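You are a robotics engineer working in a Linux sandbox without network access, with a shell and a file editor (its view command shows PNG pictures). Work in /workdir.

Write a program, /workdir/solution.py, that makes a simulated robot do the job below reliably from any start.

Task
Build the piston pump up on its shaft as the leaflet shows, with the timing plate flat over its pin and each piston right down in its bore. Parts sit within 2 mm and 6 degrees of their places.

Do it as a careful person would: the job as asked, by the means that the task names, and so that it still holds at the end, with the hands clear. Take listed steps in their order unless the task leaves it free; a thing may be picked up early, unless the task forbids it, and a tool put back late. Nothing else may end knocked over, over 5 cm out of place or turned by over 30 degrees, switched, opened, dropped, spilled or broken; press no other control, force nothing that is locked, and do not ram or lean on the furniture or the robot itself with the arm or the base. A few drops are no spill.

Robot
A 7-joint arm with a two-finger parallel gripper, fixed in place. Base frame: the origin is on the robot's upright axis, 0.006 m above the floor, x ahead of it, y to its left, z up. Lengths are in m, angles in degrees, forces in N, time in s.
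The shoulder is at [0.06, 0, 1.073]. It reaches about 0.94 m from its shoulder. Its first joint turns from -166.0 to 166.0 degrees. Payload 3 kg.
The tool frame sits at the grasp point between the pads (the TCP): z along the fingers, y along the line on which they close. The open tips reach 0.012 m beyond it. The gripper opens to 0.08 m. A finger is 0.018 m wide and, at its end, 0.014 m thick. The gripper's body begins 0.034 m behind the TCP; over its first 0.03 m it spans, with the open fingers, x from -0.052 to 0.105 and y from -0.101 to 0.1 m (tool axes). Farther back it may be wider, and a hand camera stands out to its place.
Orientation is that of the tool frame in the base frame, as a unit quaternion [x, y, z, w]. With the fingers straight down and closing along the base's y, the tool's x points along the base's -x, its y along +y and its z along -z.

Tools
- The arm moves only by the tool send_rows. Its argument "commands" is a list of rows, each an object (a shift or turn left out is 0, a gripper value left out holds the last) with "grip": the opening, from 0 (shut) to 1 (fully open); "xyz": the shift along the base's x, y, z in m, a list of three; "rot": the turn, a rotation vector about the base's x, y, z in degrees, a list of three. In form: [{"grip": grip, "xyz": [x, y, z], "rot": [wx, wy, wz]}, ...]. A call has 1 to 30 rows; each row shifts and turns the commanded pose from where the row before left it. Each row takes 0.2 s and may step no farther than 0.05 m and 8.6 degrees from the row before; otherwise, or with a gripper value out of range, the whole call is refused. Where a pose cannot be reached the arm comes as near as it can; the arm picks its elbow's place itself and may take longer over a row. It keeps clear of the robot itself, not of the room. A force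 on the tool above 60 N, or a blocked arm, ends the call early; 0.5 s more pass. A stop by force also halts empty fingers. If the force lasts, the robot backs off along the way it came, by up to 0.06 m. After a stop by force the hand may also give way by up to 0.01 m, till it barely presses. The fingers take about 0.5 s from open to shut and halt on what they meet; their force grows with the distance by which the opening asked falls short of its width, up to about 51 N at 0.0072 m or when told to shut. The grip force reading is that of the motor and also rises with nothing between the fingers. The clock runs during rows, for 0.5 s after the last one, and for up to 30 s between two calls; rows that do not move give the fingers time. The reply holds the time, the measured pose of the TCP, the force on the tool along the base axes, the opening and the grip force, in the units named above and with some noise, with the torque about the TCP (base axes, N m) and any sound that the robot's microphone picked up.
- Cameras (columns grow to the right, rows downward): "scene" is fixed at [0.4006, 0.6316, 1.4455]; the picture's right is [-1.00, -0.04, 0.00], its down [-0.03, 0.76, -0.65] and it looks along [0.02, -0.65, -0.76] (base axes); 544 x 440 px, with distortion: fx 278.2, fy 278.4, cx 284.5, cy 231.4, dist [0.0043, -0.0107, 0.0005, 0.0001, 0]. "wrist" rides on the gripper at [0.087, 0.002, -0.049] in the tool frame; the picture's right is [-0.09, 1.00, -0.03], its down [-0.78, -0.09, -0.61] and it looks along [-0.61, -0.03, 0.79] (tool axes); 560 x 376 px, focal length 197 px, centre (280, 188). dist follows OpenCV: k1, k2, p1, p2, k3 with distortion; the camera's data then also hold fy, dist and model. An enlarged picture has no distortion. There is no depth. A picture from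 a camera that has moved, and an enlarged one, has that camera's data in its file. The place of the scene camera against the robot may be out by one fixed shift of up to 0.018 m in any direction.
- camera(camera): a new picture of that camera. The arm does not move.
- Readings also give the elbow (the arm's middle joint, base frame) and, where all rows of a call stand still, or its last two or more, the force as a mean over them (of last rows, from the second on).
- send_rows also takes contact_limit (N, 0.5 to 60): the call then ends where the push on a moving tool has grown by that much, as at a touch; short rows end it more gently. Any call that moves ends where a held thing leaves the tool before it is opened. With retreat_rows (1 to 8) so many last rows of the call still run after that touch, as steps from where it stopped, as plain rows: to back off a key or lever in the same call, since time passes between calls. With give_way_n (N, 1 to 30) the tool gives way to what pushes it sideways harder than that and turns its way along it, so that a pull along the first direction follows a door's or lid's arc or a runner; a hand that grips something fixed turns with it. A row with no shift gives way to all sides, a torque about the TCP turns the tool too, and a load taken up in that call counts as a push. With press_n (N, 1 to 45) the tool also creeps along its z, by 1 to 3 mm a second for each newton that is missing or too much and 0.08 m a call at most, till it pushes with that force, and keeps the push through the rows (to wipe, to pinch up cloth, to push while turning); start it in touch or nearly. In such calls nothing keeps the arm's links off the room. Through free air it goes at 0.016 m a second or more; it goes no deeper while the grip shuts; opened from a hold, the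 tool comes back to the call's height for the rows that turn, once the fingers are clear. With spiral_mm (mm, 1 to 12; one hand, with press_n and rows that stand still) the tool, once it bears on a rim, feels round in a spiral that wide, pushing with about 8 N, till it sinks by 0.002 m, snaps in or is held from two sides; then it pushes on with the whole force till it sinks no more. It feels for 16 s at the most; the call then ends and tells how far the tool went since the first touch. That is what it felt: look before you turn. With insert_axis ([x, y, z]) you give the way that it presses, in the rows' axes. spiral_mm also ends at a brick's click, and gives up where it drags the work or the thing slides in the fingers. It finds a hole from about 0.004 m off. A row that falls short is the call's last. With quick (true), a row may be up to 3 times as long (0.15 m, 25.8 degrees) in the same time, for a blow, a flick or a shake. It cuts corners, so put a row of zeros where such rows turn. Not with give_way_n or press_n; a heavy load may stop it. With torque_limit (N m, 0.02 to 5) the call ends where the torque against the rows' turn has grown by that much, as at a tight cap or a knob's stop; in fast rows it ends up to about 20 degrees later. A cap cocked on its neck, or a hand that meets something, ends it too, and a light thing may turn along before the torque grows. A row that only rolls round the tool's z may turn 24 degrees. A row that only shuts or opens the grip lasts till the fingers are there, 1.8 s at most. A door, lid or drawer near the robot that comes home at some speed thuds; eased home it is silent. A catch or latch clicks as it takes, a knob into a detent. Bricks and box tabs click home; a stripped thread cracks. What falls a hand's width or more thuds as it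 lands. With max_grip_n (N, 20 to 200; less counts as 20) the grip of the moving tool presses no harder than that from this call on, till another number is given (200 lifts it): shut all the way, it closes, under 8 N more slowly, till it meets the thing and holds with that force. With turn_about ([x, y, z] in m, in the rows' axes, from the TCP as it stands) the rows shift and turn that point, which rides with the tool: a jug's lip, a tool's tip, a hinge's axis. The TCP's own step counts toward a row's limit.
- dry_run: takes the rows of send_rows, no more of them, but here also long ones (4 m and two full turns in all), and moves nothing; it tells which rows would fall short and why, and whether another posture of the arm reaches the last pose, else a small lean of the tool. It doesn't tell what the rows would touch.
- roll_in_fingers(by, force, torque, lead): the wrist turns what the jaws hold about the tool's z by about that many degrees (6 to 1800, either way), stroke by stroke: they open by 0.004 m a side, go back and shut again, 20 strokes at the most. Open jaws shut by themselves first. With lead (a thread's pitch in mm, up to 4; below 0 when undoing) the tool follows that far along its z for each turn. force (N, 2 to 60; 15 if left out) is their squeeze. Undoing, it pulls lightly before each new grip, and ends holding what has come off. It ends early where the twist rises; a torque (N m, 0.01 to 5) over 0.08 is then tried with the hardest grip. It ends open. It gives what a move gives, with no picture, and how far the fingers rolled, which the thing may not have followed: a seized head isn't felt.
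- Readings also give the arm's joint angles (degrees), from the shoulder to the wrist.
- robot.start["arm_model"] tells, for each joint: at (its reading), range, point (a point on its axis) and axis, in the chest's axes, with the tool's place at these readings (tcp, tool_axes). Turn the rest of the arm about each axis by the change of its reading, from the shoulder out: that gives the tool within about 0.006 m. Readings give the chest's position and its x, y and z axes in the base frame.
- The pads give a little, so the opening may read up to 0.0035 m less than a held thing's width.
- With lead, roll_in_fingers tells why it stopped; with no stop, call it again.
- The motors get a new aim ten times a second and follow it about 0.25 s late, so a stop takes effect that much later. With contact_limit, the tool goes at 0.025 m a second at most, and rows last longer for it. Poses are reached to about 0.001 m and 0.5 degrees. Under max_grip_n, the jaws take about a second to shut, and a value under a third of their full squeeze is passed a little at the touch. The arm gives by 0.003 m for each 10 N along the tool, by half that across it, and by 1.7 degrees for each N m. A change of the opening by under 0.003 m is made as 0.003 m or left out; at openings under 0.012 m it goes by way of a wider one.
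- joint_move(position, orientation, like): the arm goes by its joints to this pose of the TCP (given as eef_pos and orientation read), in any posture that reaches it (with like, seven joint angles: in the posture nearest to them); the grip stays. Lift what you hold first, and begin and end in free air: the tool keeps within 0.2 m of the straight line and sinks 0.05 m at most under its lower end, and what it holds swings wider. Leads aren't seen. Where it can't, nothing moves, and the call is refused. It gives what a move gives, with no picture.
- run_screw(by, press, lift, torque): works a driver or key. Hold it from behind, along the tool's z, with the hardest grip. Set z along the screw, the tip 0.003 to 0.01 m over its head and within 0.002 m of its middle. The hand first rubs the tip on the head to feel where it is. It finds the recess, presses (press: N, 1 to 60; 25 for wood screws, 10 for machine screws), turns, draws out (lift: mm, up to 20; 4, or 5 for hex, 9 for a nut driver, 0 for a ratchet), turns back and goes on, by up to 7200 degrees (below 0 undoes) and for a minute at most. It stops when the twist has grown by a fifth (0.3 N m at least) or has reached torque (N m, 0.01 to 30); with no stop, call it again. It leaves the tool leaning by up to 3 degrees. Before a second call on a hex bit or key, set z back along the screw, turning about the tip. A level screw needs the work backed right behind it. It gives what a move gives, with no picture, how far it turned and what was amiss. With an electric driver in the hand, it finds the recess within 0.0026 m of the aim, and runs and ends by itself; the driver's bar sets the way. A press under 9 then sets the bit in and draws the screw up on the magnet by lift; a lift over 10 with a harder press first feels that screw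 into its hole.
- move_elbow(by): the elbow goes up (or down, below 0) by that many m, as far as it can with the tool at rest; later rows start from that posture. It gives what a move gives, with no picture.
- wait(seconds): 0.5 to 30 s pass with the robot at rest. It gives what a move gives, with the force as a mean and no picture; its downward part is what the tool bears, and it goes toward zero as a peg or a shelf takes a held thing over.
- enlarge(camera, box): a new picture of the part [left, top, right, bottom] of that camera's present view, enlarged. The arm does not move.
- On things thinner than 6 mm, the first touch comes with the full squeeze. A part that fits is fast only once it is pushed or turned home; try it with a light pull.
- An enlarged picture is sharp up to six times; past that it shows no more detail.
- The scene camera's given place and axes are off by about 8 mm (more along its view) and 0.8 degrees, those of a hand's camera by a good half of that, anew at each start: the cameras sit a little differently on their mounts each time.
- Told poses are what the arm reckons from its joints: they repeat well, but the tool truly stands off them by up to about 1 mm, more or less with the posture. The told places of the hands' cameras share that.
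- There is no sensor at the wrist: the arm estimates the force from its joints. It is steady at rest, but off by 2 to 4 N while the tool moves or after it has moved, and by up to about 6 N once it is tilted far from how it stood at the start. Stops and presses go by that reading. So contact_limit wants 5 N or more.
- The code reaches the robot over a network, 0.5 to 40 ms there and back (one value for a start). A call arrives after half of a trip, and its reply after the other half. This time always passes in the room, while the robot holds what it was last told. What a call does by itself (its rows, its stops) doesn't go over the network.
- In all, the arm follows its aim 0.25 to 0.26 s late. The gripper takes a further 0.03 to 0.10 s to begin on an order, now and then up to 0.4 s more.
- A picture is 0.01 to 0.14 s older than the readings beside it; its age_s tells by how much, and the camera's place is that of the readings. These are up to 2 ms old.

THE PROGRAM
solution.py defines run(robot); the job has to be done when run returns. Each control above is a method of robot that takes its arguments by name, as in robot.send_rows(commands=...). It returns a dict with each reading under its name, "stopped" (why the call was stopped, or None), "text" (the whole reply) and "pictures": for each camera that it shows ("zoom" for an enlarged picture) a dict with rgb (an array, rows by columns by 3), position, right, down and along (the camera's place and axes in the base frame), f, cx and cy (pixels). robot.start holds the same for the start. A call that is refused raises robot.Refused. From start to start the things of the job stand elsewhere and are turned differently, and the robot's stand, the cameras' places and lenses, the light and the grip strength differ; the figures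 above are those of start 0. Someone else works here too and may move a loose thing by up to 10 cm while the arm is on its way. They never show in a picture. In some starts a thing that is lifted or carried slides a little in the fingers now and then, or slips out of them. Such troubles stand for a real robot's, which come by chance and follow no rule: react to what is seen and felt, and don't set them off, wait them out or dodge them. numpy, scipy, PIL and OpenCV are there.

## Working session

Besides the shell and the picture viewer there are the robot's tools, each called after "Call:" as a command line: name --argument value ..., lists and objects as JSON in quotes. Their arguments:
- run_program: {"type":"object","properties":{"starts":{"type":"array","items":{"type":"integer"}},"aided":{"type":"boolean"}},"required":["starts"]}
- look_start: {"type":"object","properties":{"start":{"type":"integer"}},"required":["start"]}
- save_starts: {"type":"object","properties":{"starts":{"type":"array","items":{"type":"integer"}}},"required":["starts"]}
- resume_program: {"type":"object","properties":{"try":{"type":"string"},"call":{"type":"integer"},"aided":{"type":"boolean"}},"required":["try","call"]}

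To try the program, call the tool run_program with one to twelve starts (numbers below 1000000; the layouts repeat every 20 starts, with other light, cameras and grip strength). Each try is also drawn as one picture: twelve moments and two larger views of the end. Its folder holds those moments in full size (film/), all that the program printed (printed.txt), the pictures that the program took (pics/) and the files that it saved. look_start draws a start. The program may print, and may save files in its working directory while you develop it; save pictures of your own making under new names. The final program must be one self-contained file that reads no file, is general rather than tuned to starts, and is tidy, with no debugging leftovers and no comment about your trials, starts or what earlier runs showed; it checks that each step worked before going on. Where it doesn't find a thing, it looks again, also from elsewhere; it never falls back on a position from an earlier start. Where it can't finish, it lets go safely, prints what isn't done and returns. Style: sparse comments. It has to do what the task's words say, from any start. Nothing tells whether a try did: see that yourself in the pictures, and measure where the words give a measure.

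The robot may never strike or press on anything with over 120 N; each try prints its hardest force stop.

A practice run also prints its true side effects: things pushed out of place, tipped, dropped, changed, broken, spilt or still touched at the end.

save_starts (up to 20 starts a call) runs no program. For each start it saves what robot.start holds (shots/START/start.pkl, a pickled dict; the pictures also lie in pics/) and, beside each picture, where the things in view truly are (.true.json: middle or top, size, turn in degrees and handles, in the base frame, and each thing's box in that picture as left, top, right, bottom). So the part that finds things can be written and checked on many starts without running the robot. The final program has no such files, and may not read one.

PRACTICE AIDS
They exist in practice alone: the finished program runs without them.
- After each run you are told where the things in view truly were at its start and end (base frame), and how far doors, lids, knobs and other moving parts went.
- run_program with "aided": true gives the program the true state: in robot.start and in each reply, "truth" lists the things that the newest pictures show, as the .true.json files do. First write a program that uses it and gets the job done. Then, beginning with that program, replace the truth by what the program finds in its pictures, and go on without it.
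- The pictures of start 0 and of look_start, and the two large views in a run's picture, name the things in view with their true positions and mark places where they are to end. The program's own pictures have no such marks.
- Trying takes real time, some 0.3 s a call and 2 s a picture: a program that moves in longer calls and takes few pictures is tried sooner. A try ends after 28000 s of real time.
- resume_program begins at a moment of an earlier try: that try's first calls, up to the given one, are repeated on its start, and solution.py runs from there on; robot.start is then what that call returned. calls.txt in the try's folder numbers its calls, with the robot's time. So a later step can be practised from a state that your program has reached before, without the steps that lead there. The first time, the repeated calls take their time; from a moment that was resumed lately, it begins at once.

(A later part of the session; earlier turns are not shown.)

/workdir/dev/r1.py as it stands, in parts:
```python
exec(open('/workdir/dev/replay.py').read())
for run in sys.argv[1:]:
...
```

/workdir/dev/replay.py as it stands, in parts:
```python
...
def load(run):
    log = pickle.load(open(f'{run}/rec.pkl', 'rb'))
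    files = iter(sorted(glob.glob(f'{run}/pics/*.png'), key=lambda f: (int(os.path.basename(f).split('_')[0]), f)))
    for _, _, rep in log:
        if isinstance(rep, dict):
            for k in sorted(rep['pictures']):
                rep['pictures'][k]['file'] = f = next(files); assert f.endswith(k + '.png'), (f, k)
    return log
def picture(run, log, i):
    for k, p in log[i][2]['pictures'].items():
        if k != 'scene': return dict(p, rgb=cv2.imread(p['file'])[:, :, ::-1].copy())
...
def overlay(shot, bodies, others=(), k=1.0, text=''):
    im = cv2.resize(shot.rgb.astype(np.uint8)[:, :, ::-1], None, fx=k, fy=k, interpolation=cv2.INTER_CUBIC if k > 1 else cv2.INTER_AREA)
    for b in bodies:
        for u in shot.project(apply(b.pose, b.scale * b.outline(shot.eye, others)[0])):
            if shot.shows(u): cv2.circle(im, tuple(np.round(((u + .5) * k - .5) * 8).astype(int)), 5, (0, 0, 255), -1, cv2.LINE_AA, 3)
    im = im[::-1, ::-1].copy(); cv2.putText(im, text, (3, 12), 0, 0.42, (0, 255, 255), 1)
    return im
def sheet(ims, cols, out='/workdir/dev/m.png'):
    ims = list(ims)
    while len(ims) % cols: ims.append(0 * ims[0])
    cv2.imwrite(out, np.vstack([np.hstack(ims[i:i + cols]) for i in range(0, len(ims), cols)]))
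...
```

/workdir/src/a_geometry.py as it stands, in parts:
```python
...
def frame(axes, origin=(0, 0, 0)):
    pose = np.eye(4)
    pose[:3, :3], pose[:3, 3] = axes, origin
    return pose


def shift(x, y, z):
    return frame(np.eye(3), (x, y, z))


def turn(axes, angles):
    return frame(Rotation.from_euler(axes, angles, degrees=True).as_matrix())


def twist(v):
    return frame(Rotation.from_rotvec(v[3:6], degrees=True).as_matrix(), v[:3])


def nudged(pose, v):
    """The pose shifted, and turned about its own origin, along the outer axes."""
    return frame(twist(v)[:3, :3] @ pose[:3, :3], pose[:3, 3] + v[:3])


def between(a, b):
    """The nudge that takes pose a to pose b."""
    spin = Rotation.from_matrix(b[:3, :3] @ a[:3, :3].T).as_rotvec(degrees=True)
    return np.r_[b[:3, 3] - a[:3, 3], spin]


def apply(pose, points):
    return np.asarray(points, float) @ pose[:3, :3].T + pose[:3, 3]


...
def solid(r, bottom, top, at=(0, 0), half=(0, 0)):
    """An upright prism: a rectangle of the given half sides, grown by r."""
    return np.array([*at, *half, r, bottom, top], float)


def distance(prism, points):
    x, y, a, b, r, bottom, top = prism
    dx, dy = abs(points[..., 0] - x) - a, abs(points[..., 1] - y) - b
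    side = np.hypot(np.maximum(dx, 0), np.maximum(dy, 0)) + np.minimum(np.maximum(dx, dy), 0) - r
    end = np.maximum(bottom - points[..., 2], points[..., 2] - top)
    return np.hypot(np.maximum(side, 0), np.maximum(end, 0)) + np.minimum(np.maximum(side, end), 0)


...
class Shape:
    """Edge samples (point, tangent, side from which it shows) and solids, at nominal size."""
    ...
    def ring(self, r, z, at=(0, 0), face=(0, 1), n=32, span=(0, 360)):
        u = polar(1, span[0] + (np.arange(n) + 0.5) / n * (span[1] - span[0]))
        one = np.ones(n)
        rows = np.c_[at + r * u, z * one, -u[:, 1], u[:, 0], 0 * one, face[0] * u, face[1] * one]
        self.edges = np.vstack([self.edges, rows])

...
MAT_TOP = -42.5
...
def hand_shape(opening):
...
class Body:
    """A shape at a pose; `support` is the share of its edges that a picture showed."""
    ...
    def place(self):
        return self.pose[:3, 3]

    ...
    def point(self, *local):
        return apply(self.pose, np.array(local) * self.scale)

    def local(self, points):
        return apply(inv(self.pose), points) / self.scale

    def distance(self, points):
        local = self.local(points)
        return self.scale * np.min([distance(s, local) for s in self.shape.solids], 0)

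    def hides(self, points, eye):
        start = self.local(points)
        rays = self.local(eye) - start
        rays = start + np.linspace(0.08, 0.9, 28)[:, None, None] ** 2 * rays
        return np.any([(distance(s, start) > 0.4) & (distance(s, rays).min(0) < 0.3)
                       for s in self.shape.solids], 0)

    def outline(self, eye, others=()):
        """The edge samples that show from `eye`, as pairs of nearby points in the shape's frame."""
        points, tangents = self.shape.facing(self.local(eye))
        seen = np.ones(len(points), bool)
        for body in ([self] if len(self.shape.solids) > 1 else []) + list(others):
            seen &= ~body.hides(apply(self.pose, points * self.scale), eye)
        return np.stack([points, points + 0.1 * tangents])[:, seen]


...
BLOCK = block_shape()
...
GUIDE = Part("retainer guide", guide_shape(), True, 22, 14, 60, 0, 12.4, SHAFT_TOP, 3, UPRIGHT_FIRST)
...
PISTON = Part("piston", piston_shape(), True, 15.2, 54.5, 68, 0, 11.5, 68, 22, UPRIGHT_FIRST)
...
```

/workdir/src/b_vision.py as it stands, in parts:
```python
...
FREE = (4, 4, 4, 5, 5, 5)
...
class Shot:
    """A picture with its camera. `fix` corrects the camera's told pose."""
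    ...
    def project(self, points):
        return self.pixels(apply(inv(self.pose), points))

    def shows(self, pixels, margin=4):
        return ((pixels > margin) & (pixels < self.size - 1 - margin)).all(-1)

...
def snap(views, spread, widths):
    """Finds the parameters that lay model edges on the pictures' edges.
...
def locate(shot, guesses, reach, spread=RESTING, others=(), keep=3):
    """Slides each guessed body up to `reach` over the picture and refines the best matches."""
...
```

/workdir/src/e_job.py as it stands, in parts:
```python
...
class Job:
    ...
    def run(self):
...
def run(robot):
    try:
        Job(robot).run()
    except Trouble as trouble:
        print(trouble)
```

```bash
cd /workdir && tail -n +20 runs/011_start0/trace.txt | cut -c1-170; for s in 1 2; do echo; tail -n 15 runs/011_start$s/trace.txt; done
```

```text
#104   check [-0.33 -0.53  0.87 -2.51  0.66 -1.78] sup 0.46
#112   down ok [ 0.58 -0.15 -1.01] [-0.4, 0.1, 0.0]
#116 PICKED retainer plate sup 0.00 w 53.8 [517. 495. 782.  90.  -0.   0.]
#118   in hand [-0.11 -0.88 -0.21  0.27 -0.11  0.03] sup 0.75 w 53.8
#119   drift [ 0.16 -0.13 -0.05]
#121   down ok [ 1.   -0.04  0.68] [-0.4, -0.1, 0.7]
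#125   check [ 0.68  0.08  1.04  0.08 -0.06  0.15] sup 0.79
#133   down ok [0.8  0.13 0.21] [0.2, -0.3, -0.1]
#137 PICKED piston sup 0.00 w 13.5 [682. 124. 821.  51.   0.   0.]
#139   in hand [ 0.04 -0.92 -0.1  -1.56 -0.1  -1.3 ] sup 0.74 w 13.5
#140   drift [ 0.05 -0.2  -0.16]
#142   down TOUCH [ 0.28  0.35 21.86] [-0.1, 0.3, -0.8]
#148   down TOUCH [ 0.75  0.02 24.99] [-0.8, 0.3, 0.8]
#161   push [-7.9, -4.6, 26.9]
#162   pressed 0.993460058345363
#163   check [ 0.29  0.02  1.33 -0.29  0.01  0.04] sup 0.83
#171   down ok [ 0.56 -0.09  0.32] [-0.8, 0.3, -0.5]
#175 PICKED piston sup 0.00 w 13.5 [730.  76. 821.  51.  -0.   0.]
#177   in hand [-0.01 -0.73  0.43 -1.29 -0.05 -1.02] sup 0.66 w 13.5
#178   drift [ 0.17 -0.08 -0.  ]
#181   down ok [0.14 0.32 2.05] [0.2, -0.9, 3.8]
#187   down ok [0.24 0.35 3.03] [0.1, -0.3, 4.6]
#192   push [-8.4, -4.3, 27.9]
#193   pressed 0.8335618310222799
#194   check [-0.08 -0.02  1.31 -0.87  0.47  0.03] sup 0.50
#202   down ok [ 0.73 -0.54  0.75] [0.7, 0.0, 0.4]
#206 PICKED piston sup 0.00 w 13.5 [717. 171. 821.  64.  -0.   0.]
#208   in hand [ 0.11 -1.18 -0.33 -1.44 -0.01 -3.95] sup 0.60 w 13.5
#209   drift [ 0.23  0.34 -0.02]
#211   down TOUCH [ 0.79  0.12 22.31] [0.7, -0.4, -0.2]
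#217   down TOUCH [ 0.67 -1.1  24.95] [0.1, -1.0, 1.2]
#230   push [-8.1, -5.5, 25.7]
#231   pressed 0.8525935802772437
#232   check [ 1.08  0.69  1.26  0.55  0.16 -2.53] sup 0.49
#240   down ok [0.36 0.31 0.02] [0.0, 0.3, 0.1]
#244 PICKED piston sup 0.00 w 13.5 [787.  55. 821.  51.   0.   0.]
#246   in hand [-0.52 -0.28  0.47 -0.84 -0.1  -2.96] sup 0.63 w 13.5
#247   drift [0.29 0.12 0.01]
#249   down TOUCH [ 0.77 -0.09 26.19] [-0.1, -0.7, 0.3]
#251   in hand [ 0.04 -0.   -0.04 -0.04 -0.07 -4.52] sup 0.63 w 13.5
#252   drift [ 0.24  0.01 -0.03]
#254   down TOUCH [ 0.67 -0.22 16.64] [0.2, -1.3, -0.9]
#256   in hand [-1.1  -0.97  3.01 -1.4  -1.3   0.58] sup 0.17 w 13.5
#257   drift [-0.03 -0.02  0.06]
#259   down TOUCH [ 0.7   0.72 12.23] [1.0, -0.3, -1.5]
#265   down TOUCH [ 0.35 -0.08 22.97] [-0.3, -0.4, 2.1]
#277   push [-12.8, -2.7, 24.4]
#278    heard: thud
#278   pressed -0.8299386956266517
#279   check [ 4.16  1.23 -3.7   0.94  4.55  1.47] sup 0.13
#287   down ok [-0.43 -0.18  0.63] [1.6, -0.5, -0.2]
#291 PICKED piston sup 0.00 w 13.3 [792. 136. 821.  64.   0.  -0.]
#293   in hand [ 0.34  0.18 -0.05  0.34 -0.06  1.23] sup 0.66 w 13.3
#294   drift [1.01 0.29 0.  ]
#296   down ok [0.41 0.1  4.27] [-2.9, 0.1, 9.5]
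#302   down TOUCH [-0.19 -0.76 17.13] [0.3, 0.3, 1.2]
#312   push [-6.5, -5.6, 24.8]
#313   pressed 0.9306698211183857
#314   check [ 0.85  0.21  1.24 -0.94  1.11  0.79] sup 0.57
#322   down ok [ 0.22 -0.78 -0.01] [0.7, -0.3, 0.4]
#326 PICKED piston sup 0.00 w 13.5 [788. 172. 821.  64.   0.  -0.]
#328   in hand [-0.04 -0.75  0.41 -1.02 -0.14  0.17] sup 0.63 w 13.5
#329   drift [ 0.49  0.26 -0.11]
#331   down ok [0.1  0.19 3.11] [-1.6, -1.2, 5.9]
#337   down TOUCH [ 0.54 -0.22 16.04] [-0.6, -0.3, -0.3]
#347   push [-7.6, -3.9, 24.6]
#348   pressed 0.4419887330622032
#349   check [ 0.21  1.15  1.18 -0.59  0.76  4.82] sup 0.53
#359   down ok [0.06 0.83 0.38] [0.3, -2.4, -0.2]
#363 PICKED piston sup 0.00 w 13.5 [837.  71. 823. 129.  15.   0.]
#365   in hand [ 0.05 -0.9  -0.22 -1.63 -0.09  0.33] sup 0.67 w 13.5
#366   drift [0.93 0.35 0.03]
#368   down ok [0.3  0.31 3.87] [-2.6, -1.1, 7.9]
#374   down TOUCH [-0.96 -0.65 17.01] [-0.2, -0.5, 1.7]
#385   push [-8.6, -5.2, 28.5]
#386   pressed 0.6060058175506811
#387   check [ 0.14  0.36  1.15 -0.41  1.2  -0.02] sup 0.75
#397   down ok [ 0.45 -0.83  0.13] [-1.3, -0.7, 0.7]
#401 PICKED thrust plate sup 0.00 w 54.1 [843.   8. 785. 141.  15.  -0.]
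#403   in hand [-0.16  0.28 -0.33  0.23 -0.11  0.06] sup 0.65 w 54.1
#404   drift [ 0.93  0.61 -0.13]
#406   down ok [-0.52 -0.45  0.71] [-0.8, -1.6, -0.2]
#410   check [-0.33 -0.55  0.82  0.07 -0.19 -0.  ] sup 0.70

#83   check [ 0.09  0.38  0.06  0.14 -0.02 -0.28] sup 0.80
#91   down ok [0.59 0.8  0.76] [1.1, -0.3, 0.0]
#95 PICKED retainer guide sup 0.00 w 20.1 [474. 336. 793.  90.  -0.   0.]
#97   in hand [ 0. -0.  0. -0. -0.  0.] sup 0.00 w 20.1
#98   drift [ 0.11  0.08 -0.01]
#100   down TOUCH [ 0.02  0.57 30.88] [0.7, 1.3, 0.9]
#102   in hand [ 0.  0.  0. -0.  0. -0.] sup 0.00 w 20.1
#103   drift [ 0.11 -0.21  0.01]
#105   down TOUCH [-0.07  0.86 30.36] [-0.2, 2.2, 1.4]
#107   in hand [-0.  0.  0. -0.  0.  0.] sup 0.00 w 20.1
#108   drift [ 0.17 -0.25  0.02]
#110   down TOUCH [-0.14  0.6  30.55] [0.4, 1.7, 1.3]
#112   in hand [-0. -0.  0.  0.  0. -0.] sup 0.00 w 20.1
#113   drift [0.17 0.25 0.05]
#115   down TOUCH [ 0.27  0.7  31.02] [-0.2, 1.1, 2.6]

#83   check [ 0.39  0.04 -0.31  0.1  -0.05 -0.3 ] sup 0.82
#91   down ok [-0.39  0.06 -1.1 ] [-0.7, 0.9, 1.2]
#95 PICKED retainer guide sup 0.00 w 20.7 [275. 436. 778. 103.  -0.  -0.]
#97   in hand [-4.17  0.41  2.36  0.35 12.23 -0.72] sup 0.39 w 20.7
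#98   drift [-0.11  0.27 -0.03]
#100   down TOUCH [-0.02  1.06 29.37] [-2.2, 3.6, 2.0]
#102   in hand [ 1.52 -0.09 -1.53 -0.41 -9.67 -1.07] sup 0.39 w 20.7
#103   drift [-0.09 -0.17 -0.16]
#105   down TOUCH [ 0.87 -0.11 34.53] [-1.1, -0.1, 2.4]
#107   in hand [ 3.94 -0.   -1.61  0.13 -0.86  0.02] sup 0.45 w 20.4
#108   drift [-0.03  0.19 -0.05]
#110   down TOUCH [ 0.47 -0.47 33.85] [0.6, 0.0, 1.1]
#112   in hand [-0.08 -0.06  0.02 -0.31  0.31 -1.99] sup 0.39 w 20.4
#113   drift [-0.18  0.12  0.02]
#115   down TOUCH [ 0.42 -0.32 33.58] [0.2, 0.4, 1.1]
```

```bash
cd /workdir && cat > dev/show.py <<'E'
exec(open('/workdir/dev/replay.py').read())
cols=int(sys.argv[1]); k=float(sys.argv[2]); ims=[]
for a in sys.argv[3:]:
    if not a.isdigit(): run='/workdir/runs/'+a; log=load(run); continue
    im=picture(run,log,int(a))['rgb'][::-1,::-1,::-1]
    im=cv2.resize(im,(int(560*k),int(376*k)),interpolation=cv2.INTER_AREA); cv2.putText(im,run[-10:]+' #'+a,(3,12),0,0.42,(0,255,255),1); ims.append(im)
sheet(ims,cols)
E
python3 dev/show.py 3 0.8 011_start0 246 251 256 257 279 97 011_start1 97 011_start2 97 107; python3 - <<'E'
exec(open('/workdir/dev/replay.py').read())
log=load('/workdir/runs/011_start0')
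for i in range(244,279):
    n,kw,r=log[i]
    if n=='send_rows': print(i,len(kw['commands']),kw.get('contact_limit'),r['time'],r['eef_pos'],r['wrist_force'],r['grip_width'],r['stopped'] and r['stopped'][:60])
E
```

```text
244 7 None 344.5 [0.7867, 0.0545, 0.8213] [-0.1, 0.0, -1.3] 0.0135 None
245 15 None 348.2 [0.7112, 0.3307, 0.9154] [-0.3, 0.5, -0.6] 0.0135 None
248 4 None 349.7 [0.711, 0.3306, 0.9067] [-0.2, 0.0, -1.1] 0.0135 None
249 28 10 353.5 [0.7118, 0.3305, 0.8892] [-0.1, -0.7, 0.3] 0.0135 stopped in row 17: the force on the tool changed by as much 
250 7 None 355.4 [0.7116, 0.3306, 0.9113] [0.5, 0.1, -1.2] 0.0135 None
253 10 None 358.2 [0.6801, 0.3149, 0.908] [2.5, 0.6, 1.1] 0.0135 None
254 28 10 363.2 [0.6798, 0.3144, 0.8795] [0.2, -1.3, -0.9] 0.0135 stopped in row 22: the force on the tool changed by as much 
255 9 None 365.6 [0.6796, 0.3148, 0.911] [0.3, -0.7, -1.4] 0.0135 None
258 3 None 367.0 [0.6782, 0.3154, 0.9089] [-0.5, -1.6, -0.2] 0.0135 None
259 30 10 373.2 [0.6783, 0.3161, 0.875] [1.0, -0.3, -1.5] 0.0135 stopped in row 29: the force on the tool changed by as much 
260 3 None 374.4 [0.6779, 0.3151, 0.8759] [-0.4, 0.5, -0.2] 0.0135 None
261 3 None 375.7 [0.6779, 0.3151, 0.8759] [-0.3, 0.5, 0.1] 0.0205 None
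262 5 None 377.2 [0.6777, 0.3152, 0.8963] [-0.4, -0.3, -0.6] 0.0205 None
263 3 None 378.3 [0.6793, 0.3141, 0.9056] [0.0, -0.6, 0.8] 0.0205 None
264 3 None 379.7 [0.6793, 0.3141, 0.9057] [-0.1, -0.6, 0.7] 0.0 None
265 12 6 381.8 [0.6794, 0.3143, 0.8834] [-0.3, -0.4, 2.1] 0.0 stopped in row 8: the force on the tool changed by as much a
266 1 None 382.5 [0.6791, 0.3143, 0.883] [-2.5, -1.3, 6.8] 0.0 None
267 1 None 383.2 [0.6789, 0.3148, 0.8825] [-5.4, -1.8, 11.8] 0.0 None
268 1 None 384.0 [0.6782, 0.3154, 0.8822] [-9.2, -3.1, 15.0] 0.0 None
269 1 None 384.7 [0.6743, 0.316, 0.8779] [-18.5, -4.7, 14.9] 0.0 None
270 1 None 385.4 [0.6718, 0.316, 0.868] [-16.0, -1.8, 4.5] 0.0 None
271 1 None 386.1 [0.6718, 0.316, 0.8677] [-15.1, -1.6, 9.4] 0.0 None
272 1 None 386.9 [0.6715, 0.3161, 0.8638] [-12.0, -0.5, 5.4] 0.0 None
273 1 None 387.6 [0.671, 0.3158, 0.8628] [-12.0, -1.5, 9.1] 0.0 None
274 1 None 388.3 [0.6699, 0.3159, 0.8613] [-14.0, -1.2, 10.9] 0.0 None
275 1 None 389.1 [0.6697, 0.316, 0.861] [-11.9, -0.7, 15.2] 0.0 None
276 1 None 389.8 [0.6697, 0.3163, 0.8597] [-13.1, -2.0, 19.4] 0.0 None
277 1 None 390.5 [0.6696, 0.3164, 0.8596] [-12.8, -2.7, 24.4] 0.0 None
278 7 None 392.4 [0.6789, 0.314, 0.89] [-0.2, -0.4, -0.1] 0.0 None
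```

View /workdir/dev/m.png

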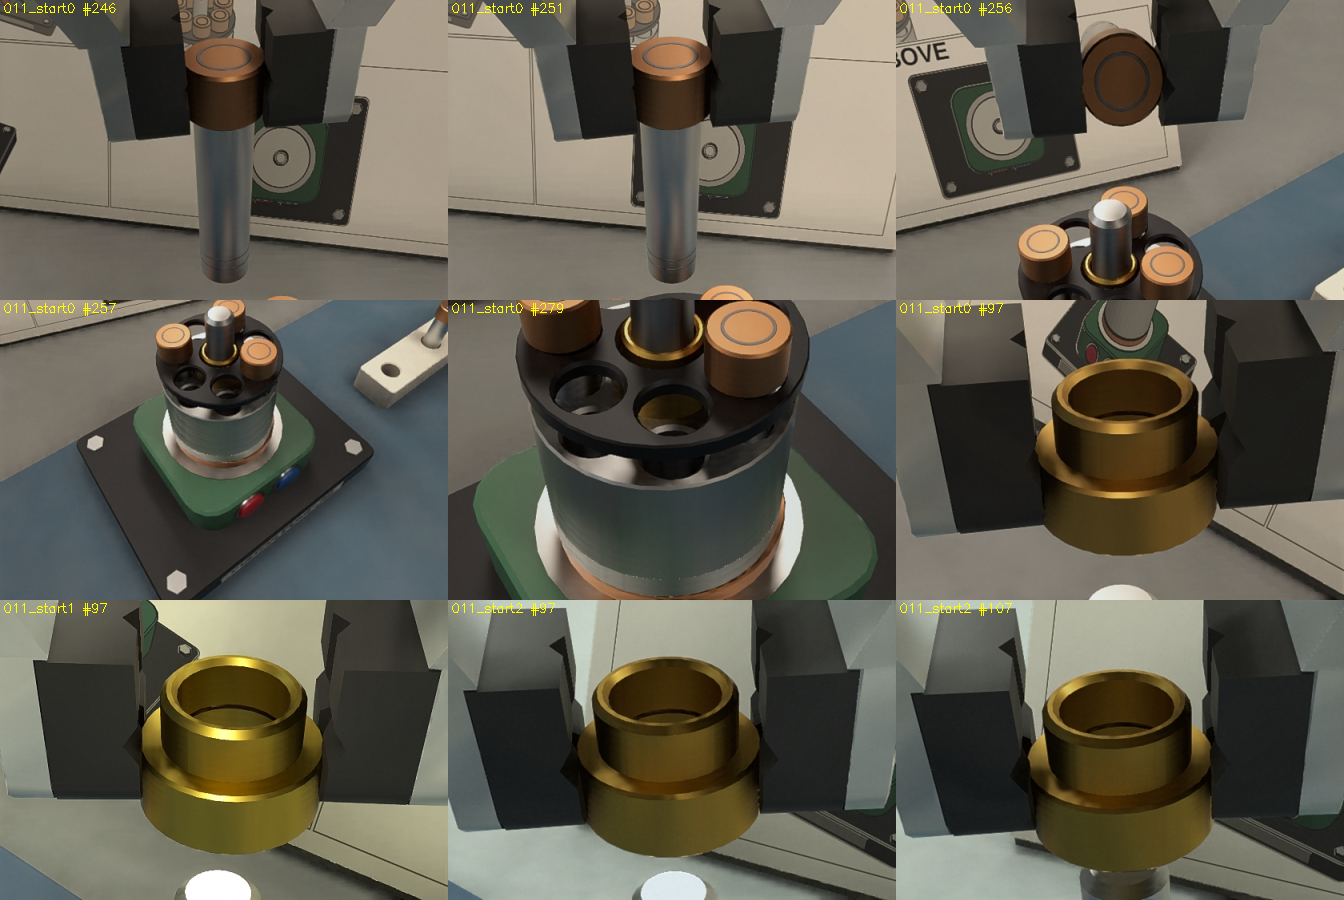

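```bash
cd /workdir && python3 - <<'E'
p='src/a_geometry.py'; s=open(p).read()
old=s[s.index("    def hides(self"):s.index("    def outline(self")]
s=s.replace(old,'''    def hides(self, points, eye):
        start, eye = self.local(points), self.local(eye)
        rays = start + np.linspace(0.08, 0.9, 28)[:, None, None] ** 2 * (eye - start)
        return np.any([(distance(s, eye) > 5) & (distance(s, start) > 0.4) & (distance(s, rays).min(0) < 0.3)
                       for s in self.shape.solids], 0)

''')
open(p,'w').write(s)
E
cat >> dev/replay.py <<'E'
def context(run):
    """block, fix and mount of a recorded run"""
    import re
    run = run if run.startswith('/') else '/workdir/runs/' + run
    log = load(run)
    v = [float(x) for x in re.findall(r'-?\d+\.?\d*(?:e-?\d+)?', [l for l in open(run + '/trace.txt') if l.startswith('block')][0])]
    block = Body(BLOCK, shift(*v[:3]) @ turn('z', v[3]), v[4]); fix = twist(np.array(v[5:11]))
    def reading(i):
        while not (isinstance(log[i][2], dict) and 'eef_pos' in log[i][2] and 'grip_width' in log[i][2]): i -= 1
        return log[i][2]
    def tool(i):
        r = reading(i); return frame(Rotation.from_quat(r['orientation']).as_matrix(), 1000 * np.array(r['eef_pos']))
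    def shot(i): return Shot(picture(run, log, i), fix)
    def hand(i): return Body(hand_shape(round(1000 * reading(i)['grip_width'])), tool(i))
    return log, block, shot, hand
E
cat > dev/g1.py <<'E'
exec(open('/workdir/dev/replay.py').read())
ims=[]
for run,i in (('011_start0',97),('011_start1',97),('011_start2',97),('011_start2',107)):
    log,block,shot,hand=context(run); s=shot(i); h=hand(i)
    g=Body(GUIDE.shape,shift(*(h.place+[0,0,-(8.7-12.4*block.scale+3)])),block.scale)
    seen=locate(s,[g],4,FREE,[h]); print(run,between(g.pose,seen.pose),seen.support)
    ims.append(overlay(s,[seen],[h],1.3))
sheet(ims,2)
E
python3 dev/g1.py
```

```text
011_start0 [ 1.13  3.14 -1.08 -2.69  0.93  1.42] 0.3712040452622295
011_start1 [ 0.47  1.05 -2.82 -3.24  1.55  0.09] 0.41572757608761474
011_start2 [ 0.07  2.1  -0.72 -3.31 -0.43  0.95] 0.3934748048941331
011_start2 [ 0.3   2.6  -1.96 -0.93 -0.24  0.41] 0.4093278527914036
```

View /workdir/dev/m.png

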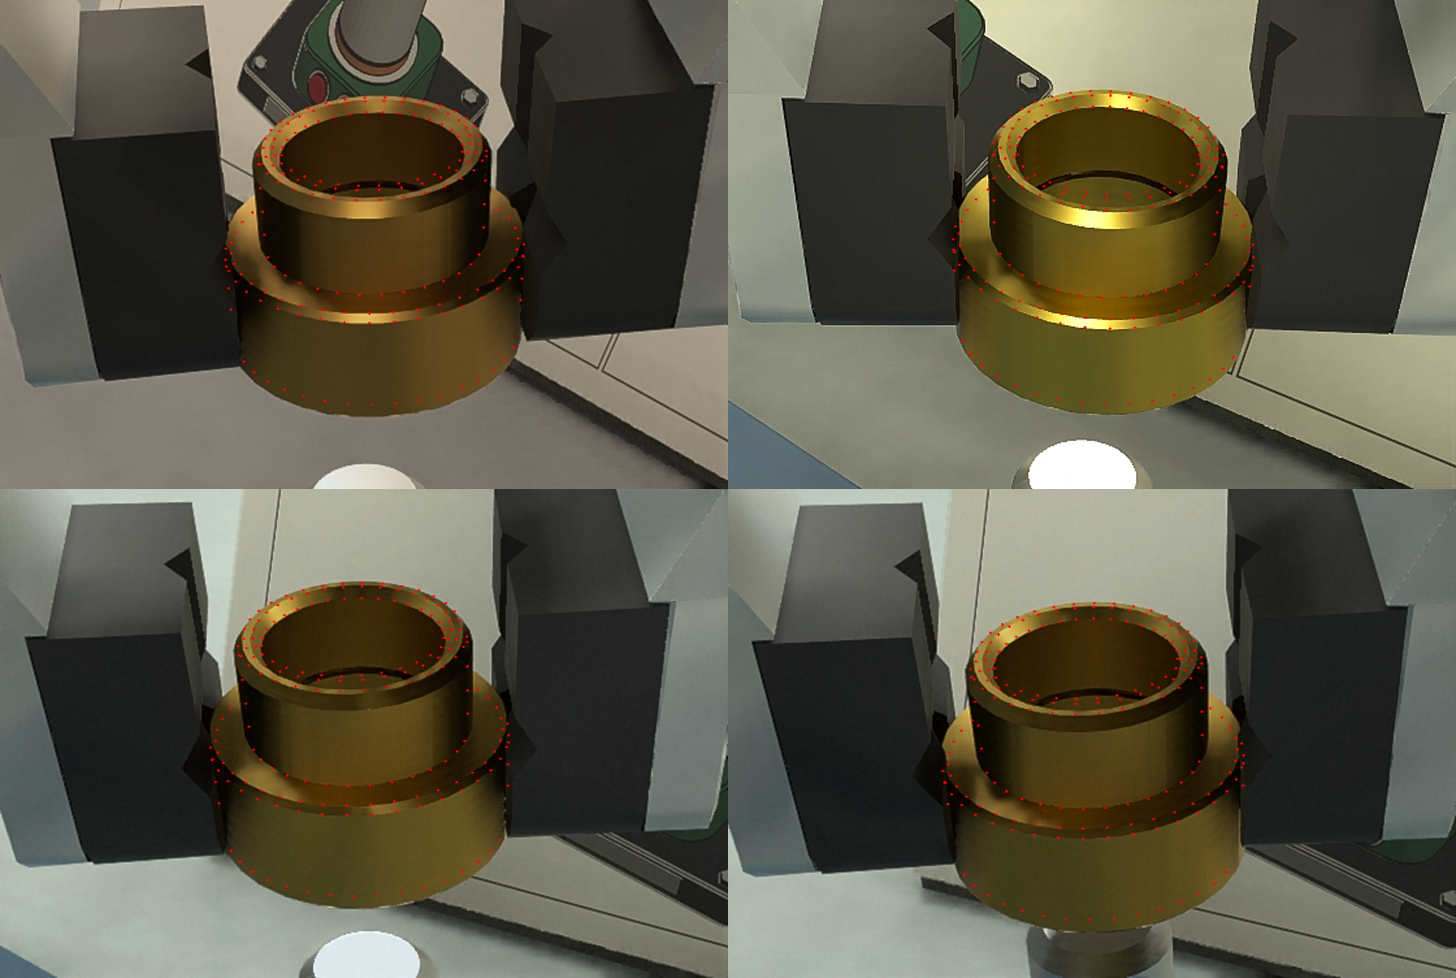

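```bash
cd /workdir && cat > dev/g2.py <<'E'
exec(open('/workdir/dev/replay.py').read())
# rings: r, z, face, free r, free z
R=[[7.2,0,(0,1),1,0],[6.3,-0.85,(-1,0.8),1,1],[8,-0.85,(1,0.8),1,1],[8,-6,(1,0),1,1],[10.3,-6,(0,1),1,1],[11,-6.7,(1,0.8),0,1],[11,-14,(1,0),0,1]]
def shape(R,k=None):
    s=Shape(solid(7.9,-6,-0.3),solid(11,-14,-6.3))
    for j,(r,z,f,_,_) in enumerate(R):
        if k is None or k==j: s.ring(r,z,face=f,n=72)
    return s
items=[]
for run,i in (('011_start0',97),('011_start1',97),('011_start2',97),('008_start0',97),('011_start0',104),('008_start0',104),('011_start0',89),('011_start1',89),('011_start2',89)):
    log,block,shot,hand=context(run); s=shot(i); h=hand(i); sc=block.scale
    if i==97: p=h.place+[0,0,-(8.7-12.4*sc+3)]; sp=(3,3,1,1,1,.01)
    elif i==104: p=block.point(0,0,60); sp=(.4,.4,.2,.05,.05,.01)
    else: p=np.r_[h.place[:2],block.point(0,0,MAT_TOP+14)[2]]; sp=(3,3,.2,.02,.02,.01)
    g=Body(shape(R),shift(*p),sc)
    seen=locate(s,[g],4,sp,[h]); print(run,i,between(g.pose,seen.pose),round(seen.support,2))
    items.append([s,h,seen,sp])
for it in range(3):
    views=[];spread=[]
    for r,z,f,a,b in R: spread+=[1 if a else 1e-4,1 if b else 1e-4]
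    n=len(spread)
    for m,(s,h,g,sp) in enumerate(items):
        spread+=list(np.array(sp)*[1,1,.1,.1,.1,1])
        for k in range(len(R)):
            o=Body(shape(R,k),g.pose,g.scale).outline(s.eye,[h])
            if o.shape[1]<13: continue
            views.append((s,o,lambda x,s=s,g=g,m=m,k=k: inv(s.pose)@nudged(g.pose,x[n+6*m:n+6*m+6])@frame(g.scale*np.eye(3))@frame(np.diag([1+x[2*k]/R[k][0]]*2+[1]),(0,0,x[2*k+1]))))
    x,sup=snap(views,spread,(2,1.3,1) if it==0 else (1,1))
    for k in range(len(R)): R[k][0]+=x[2*k]; R[k][1]+=x[2*k+1]
    for m,t in enumerate(items): t[2]=Body(shape(R),nudged(t[2].pose,x[n+6*m:n+6*m+6]),t[2].scale)
    print(sup,np.array([r[:2] for r in R]).tolist())
sheet([overlay(s,[g],[h],0.9) for s,h,g,_ in items],3)
E
time python3 dev/g2.py
```

```text
011_start0 97 [ 0.01  0.66 -0.03  0.44 -1.33 -0.  ] 0.45
011_start1 97 [-0.66 -2.65 -0.83  0.14  0.16  0.  ] 0.51
011_start2 97 [ 0.26  0.34 -0.03  0.35  0.41 -0.  ] 0.42
008_start0 97 [-0.03  0.25  0.68  0.58 -1.    0.  ] 0.45
011_start0 104 [-0.37 -0.85  0.28 -0.    0.01 -0.  ] 0.35
008_start0 104 [-0.01 -0.26  0.13  0.02 -0.01  0.  ] 0.36
011_start0 89 [ 0.3  -2.09  1.76  0.02  0.   -0.  ] 0.5
011_start1 89 [-0.19 -1.22  0.96  0.    0.    0.  ] 0.53
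011_start2 89 [ 0.8  -2.2   1.66  0.02  0.   -0.  ] 0.49
0.6682775100453784 [[7.407905085074582, -1.021090182313994e-06], [6.235933156475076, -0.6543703163808416], [8.12376185478688, -0.6782635936282635], [8.124867158275803, -5.860590000917559], [10.48899563260864, -5.9111509140303475], [10.999996259270738, -6.225554799067877], [10.999998201868468, -13.402890803178924]]
0.6857569126114144 [[7.412942052382527, -2.136427548211702e-06], [6.235211287289063, -0.6477457133392117], [8.119621068853387, -0.6929303407349015], [8.12177095260022, -5.866250655132081], [10.488329467484677, -5.916002311951952], [10.999992415117283, -6.232313901957233], [10.999996465265014, -13.391273264292641]]
0.6942080855839343 [[7.417706142679402, -3.3066887415198548e-06], [6.235686576999596, -0.6424355836491676], [8.120685955531185, -0.7014956865665148], [8.119865615439302, -5.872473500449958], [10.489454273438268, -5.920346203757523], [10.99998833440764, -6.239388390691338], [10.999994752753867, -13.389873149094482]]
real	0m2.899s
user	0m4.101s
sys	0m0.147s
```

View /workdir/dev/m.png

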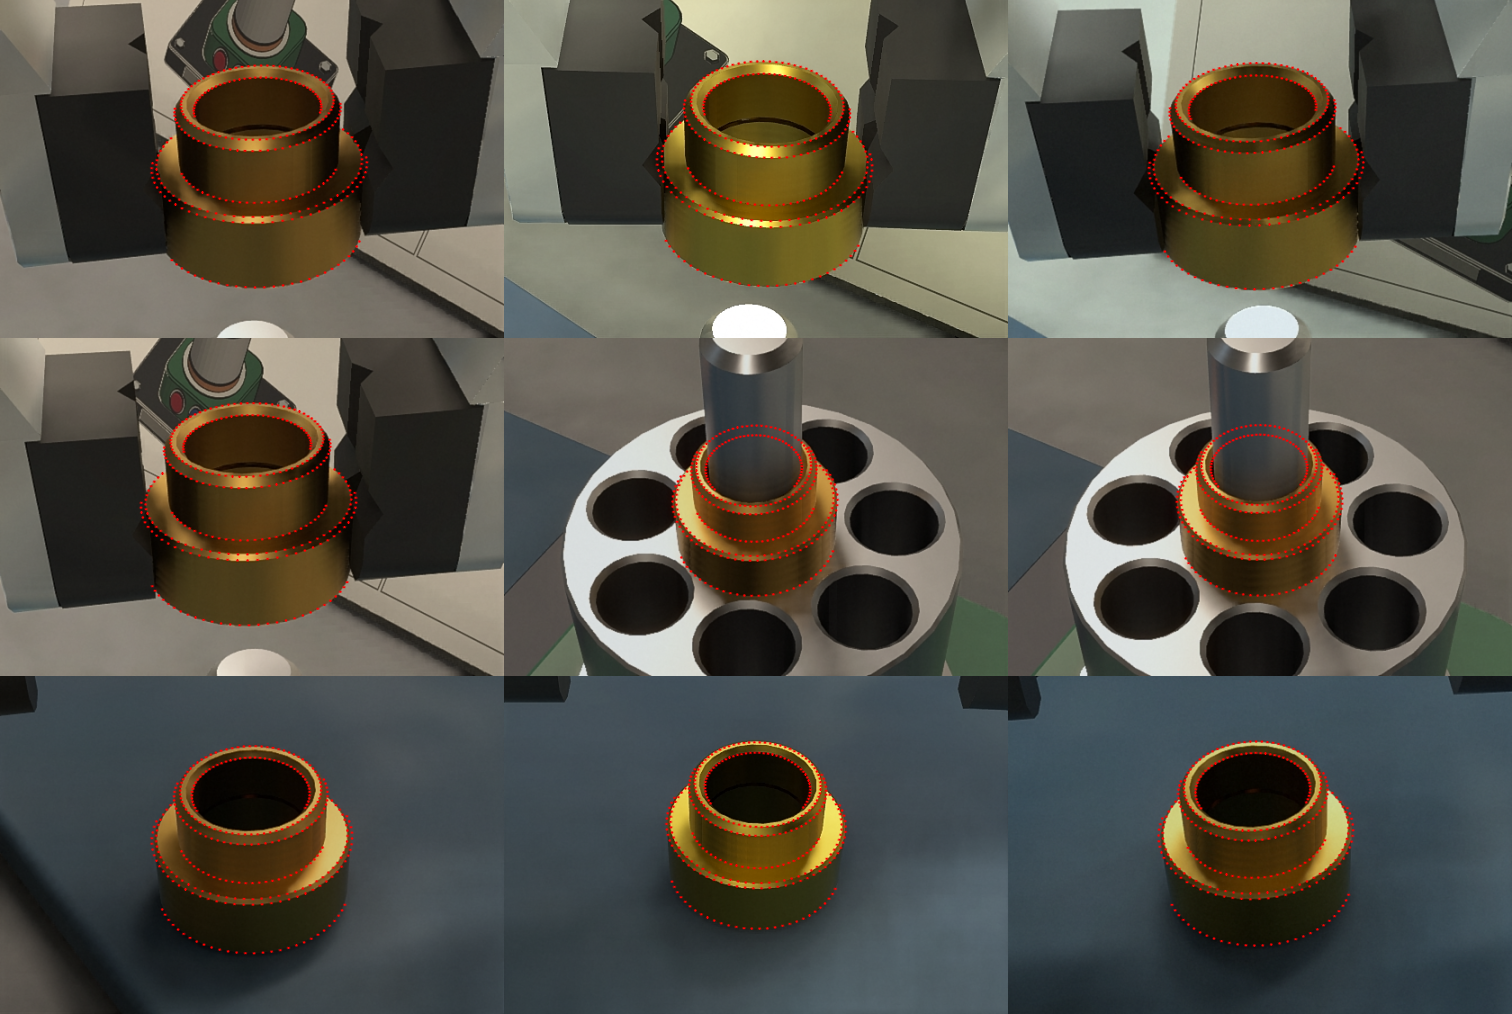

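```bash
cd /workdir && cat > dev/g3.py <<'E'
exec(open('/workdir/dev/replay.py').read())
def fit(R,solids,cases,walls=()):
    def shape(R,k=None):
        s=Shape(*solids)
        for j,(r,z,f,_,_) in enumerate(R):
            if k is None or k==j: s.ring(r,z,face=f,n=72)
        if k is None or k==-1: s.walls=list(walls)
        return s
    items=[]
    for run,i,fn,sp in cases:
        log,block,shot,hand=context(run); s=shot(i); h=hand(i)
        g=Body(shape(R),shift(*fn(block,h)),block.scale)
        seen=locate(s,[g],4,sp,[h,block]); print(run,i,between(g.pose,seen.pose),round(seen.support,2))
        items.append([s,[h,block],seen,sp,g])
    for it in range(3):
        views=[];spread=[]
        for r,z,f,a,b in R: spread+=[1 if a else 1e-4,1 if b else 1e-4]
        n=len(spread)
        for m,(s,h,g,sp,_) in enumerate(items):
            spread+=list(sp)
            for k in range(len(R)):
                o=Body(shape(R,k),g.pose,g.scale).outline(s.eye,h)
                if o.shape[1]<13 or s.shows(s.project(apply(g.pose,g.scale*o[0])),8).sum()<14: continue
                views.append((s,o,lambda x,s=s,g=g,m=m,k=k: inv(s.pose)@nudged(g.pose,x[n+6*m:n+6*m+6])@frame(g.scale*np.eye(3))@frame(np.diag([1+x[2*k]/R[k][0]]*2+[1]),(0,0,x[2*k+1]))))
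        x,sup=snap(views,spread,(2,1.3,1) if it==0 else (1,1))
        for k in range(len(R)): R[k][0]+=x[2*k]; R[k][1]+=x[2*k+1]
        for m,t in enumerate(items): t[2]=Body(shape(R),nudged(t[2].pose,x[n+6*m:n+6*m+6]),t[2].scale)
        print(round(sup,2),np.round([r[:2] for r in R],2).tolist())
    for t in items: print(between(t[4].pose,t[2].pose))
    return items
UP=(3,3,1e-3,1e-3,1e-3,1e-3); HELD=(3,3,1,1,1,1e-3)
R=[[7.42,0,(0,1),1,0],[6.24,-0.64,(-1,0.8),1,1],[8.12,-0.7,(1,0.8),1,1],[8.12,-5.9,(1,0),1,1],[10.5,-5.9,(0,1),1,1],[11,-6.25,(1,0.8),1,1],[11,-13.4,(1,0),1,1]]
cases=[(r,97,lambda b,h:h.place+[0,0,-(11.7-12.4*b.scale)],HELD) for r in ('011_start0','011_start1','011_start2')]
cases+=[(r,104,lambda b,h:b.point(0,0,60),UP) for r in ('011_start0','008_start0')]
cases+=[(r,89,lambda b,h:np.r_[h.place[:2],b.point(0,0,MAT_TOP+14)[2]],UP) for r in ('011_start0','011_start1','011_start2')]
fit(R,[solid(7.9,-6,-0.3),solid(11,-14,-6.3)],cases)
print()
R=[[7.15,0,(0,1),1,0],[7.6,-0.45,(1,0.8),1,1],[4.35,0,(0,1),1,0],[4.95,0,(0,1),1,0],[7.6,-9.65,(1,0),1,1],[5.98,-53.2,(1,0),1,1]]
cases=[('011_start0',i,lambda b,h:h.place+[0,0,-(11.7-11.5*b.scale)],HELD) for i in (139,177,208,246,293)]
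cases+=[('011_start0',i,lambda b,h:np.r_[h.place[:2],b.point(0,0,MAT_TOP+54.5)[2]],UP) for i in (131,169,200,238,285,320)]
it=fit(R,PISTON.shape.solids,cases,PISTON.shape.walls)
sheet([overlay(s,[g],h,0.7) for s,h,g,_,_ in it[3:]],4)
E
time python3 dev/g3.py
```

```text
011_start0 97 [-0.03 -0.18  0.25 -0.01 -0.16  0.  ] 0.74
011_start1 97 [-0.35 -1.64 -1.56  0.07  0.34  0.  ] 0.76
011_start2 97 [ 0.24 -1.17  0.53  0.06 -0.12  0.  ] 0.75
011_start0 104 [-0.18 -0.55  0.   -0.   -0.   -0.  ] 0.6
008_start0 104 [-0.22 -0.1   0.   -0.   -0.   -0.  ] 0.61
011_start0 89 [ 0.01 -0.17  0.   -0.   -0.   -0.  ] 0.54
011_start1 89 [-0.17 -0.76  0.   -0.    0.   -0.  ] 0.54
011_start2 89 [ 0.36 -0.38  0.    0.    0.   -0.  ] 0.58
0.76 [[7.55, -0.0], [6.34, -0.62], [8.25, -0.74], [8.23, -6.0], [10.66, -6.02], [11.02, -6.52], [11.01, -13.78]]
0.76 [[7.56, -0.0], [6.34, -0.62], [8.25, -0.75], [8.23, -6.01], [10.66, -6.02], [11.01, -6.52], [11.01, -13.78]]
0.76 [[7.56, -0.0], [6.34, -0.62], [8.25, -0.75], [8.23, -6.01], [10.66, -6.03], [11.01, -6.53], [11.01, -13.78]]
[ 0.45  1.23 -0.45 -0.19 -0.11  0.  ]
[ 0.06 -0.31 -2.38 -0.14  0.39 -0.  ]
[ 0.16  0.37 -0.24 -0.12 -0.11  0.  ]
[-0.09 -0.33  0.    0.   -0.   -0.  ]
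[-0.13  0.11  0.    0.   -0.   -0.  ]
[-0.02  0.08  0.   -0.   -0.   -0.  ]
[-0.16 -0.47  0.   -0.    0.   -0.  ]
[ 0.32 -0.2  -0.   -0.   -0.    0.  ]

011_start0 139 [ 0.17 -0.59 -0.55  0.04  1.36  0.  ] 0.72
011_start0 177 [ 0.22 -0.38 -0.98  0.67  1.23  0.  ] 0.7
011_start0 208 [ 0.04  0.2  -0.89 -1.6  -0.02  0.  ] 0.61
011_start0 246 [ 0.29  0.08 -0.3   0.72  0.33  0.  ] 0.64
011_start0 293 [ 0.19  0.12 -1.15  0.32 -0.08 -0.  ] 0.68
011_start0 131 [-0.84 -0.13  0.   -0.    0.    0.  ] 0.69
011_start0 169 [-0.21 -0.72  0.    0.   -0.    0.  ] 0.61
011_start0 200 [-0.85 -0.87  0.   -0.    0.   -0.  ] 0.7
011_start0 238 [-0.92  0.5   0.    0.   -0.    0.  ] 0.62
011_start0 285 [-0.14 -0.12  0.   -0.    0.    0.  ] 0.67
011_start0 320 [-0.02 -0.74  0.    0.   -0.    0.  ] 0.61
0.75 [[7.28, -0.0], [7.74, -0.58], [4.91, 0.0], [4.91, 0.0], [7.63, -9.87], [6.05, -53.68]]
0.75 [[7.28, -0.0], [7.74, -0.58], [4.91, 0.0], [4.91, 0.0], [7.63, -9.88], [6.05, -53.69]]
0.75 [[7.28, -0.0], [7.74, -0.58], [4.91, 0.0], [4.91, 0.0], [7.63, -9.88], [6.05, -53.68]]
[ 0.24  0.41 -0.99 -0.1   1.34 -0.  ]
[ 0.73  0.51 -1.44  0.53  1.31 -0.  ]
[-0.98  0.53 -1.39 -1.67 -0.21 -0.  ]
[ 1.29  0.77 -0.86  0.54  0.56 -0.  ]
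[-0.23  1.17 -1.66  0.1  -0.15  0.  ]
[-0.73  0.    0.   -0.    0.    0.  ]
[-0.11 -0.61  0.    0.   -0.    0.  ]
[-0.77 -0.75 -0.    0.   -0.   -0.  ]
[-0.83  0.6   0.    0.   -0.    0.  ]
[-0.07  0.01  0.   -0.    0.    0.  ]
[ 0.05 -0.63  0.   -0.   -0.    0.  ]
real	0m4.773s
user	0m7.519s
sys	0m0.124s
```

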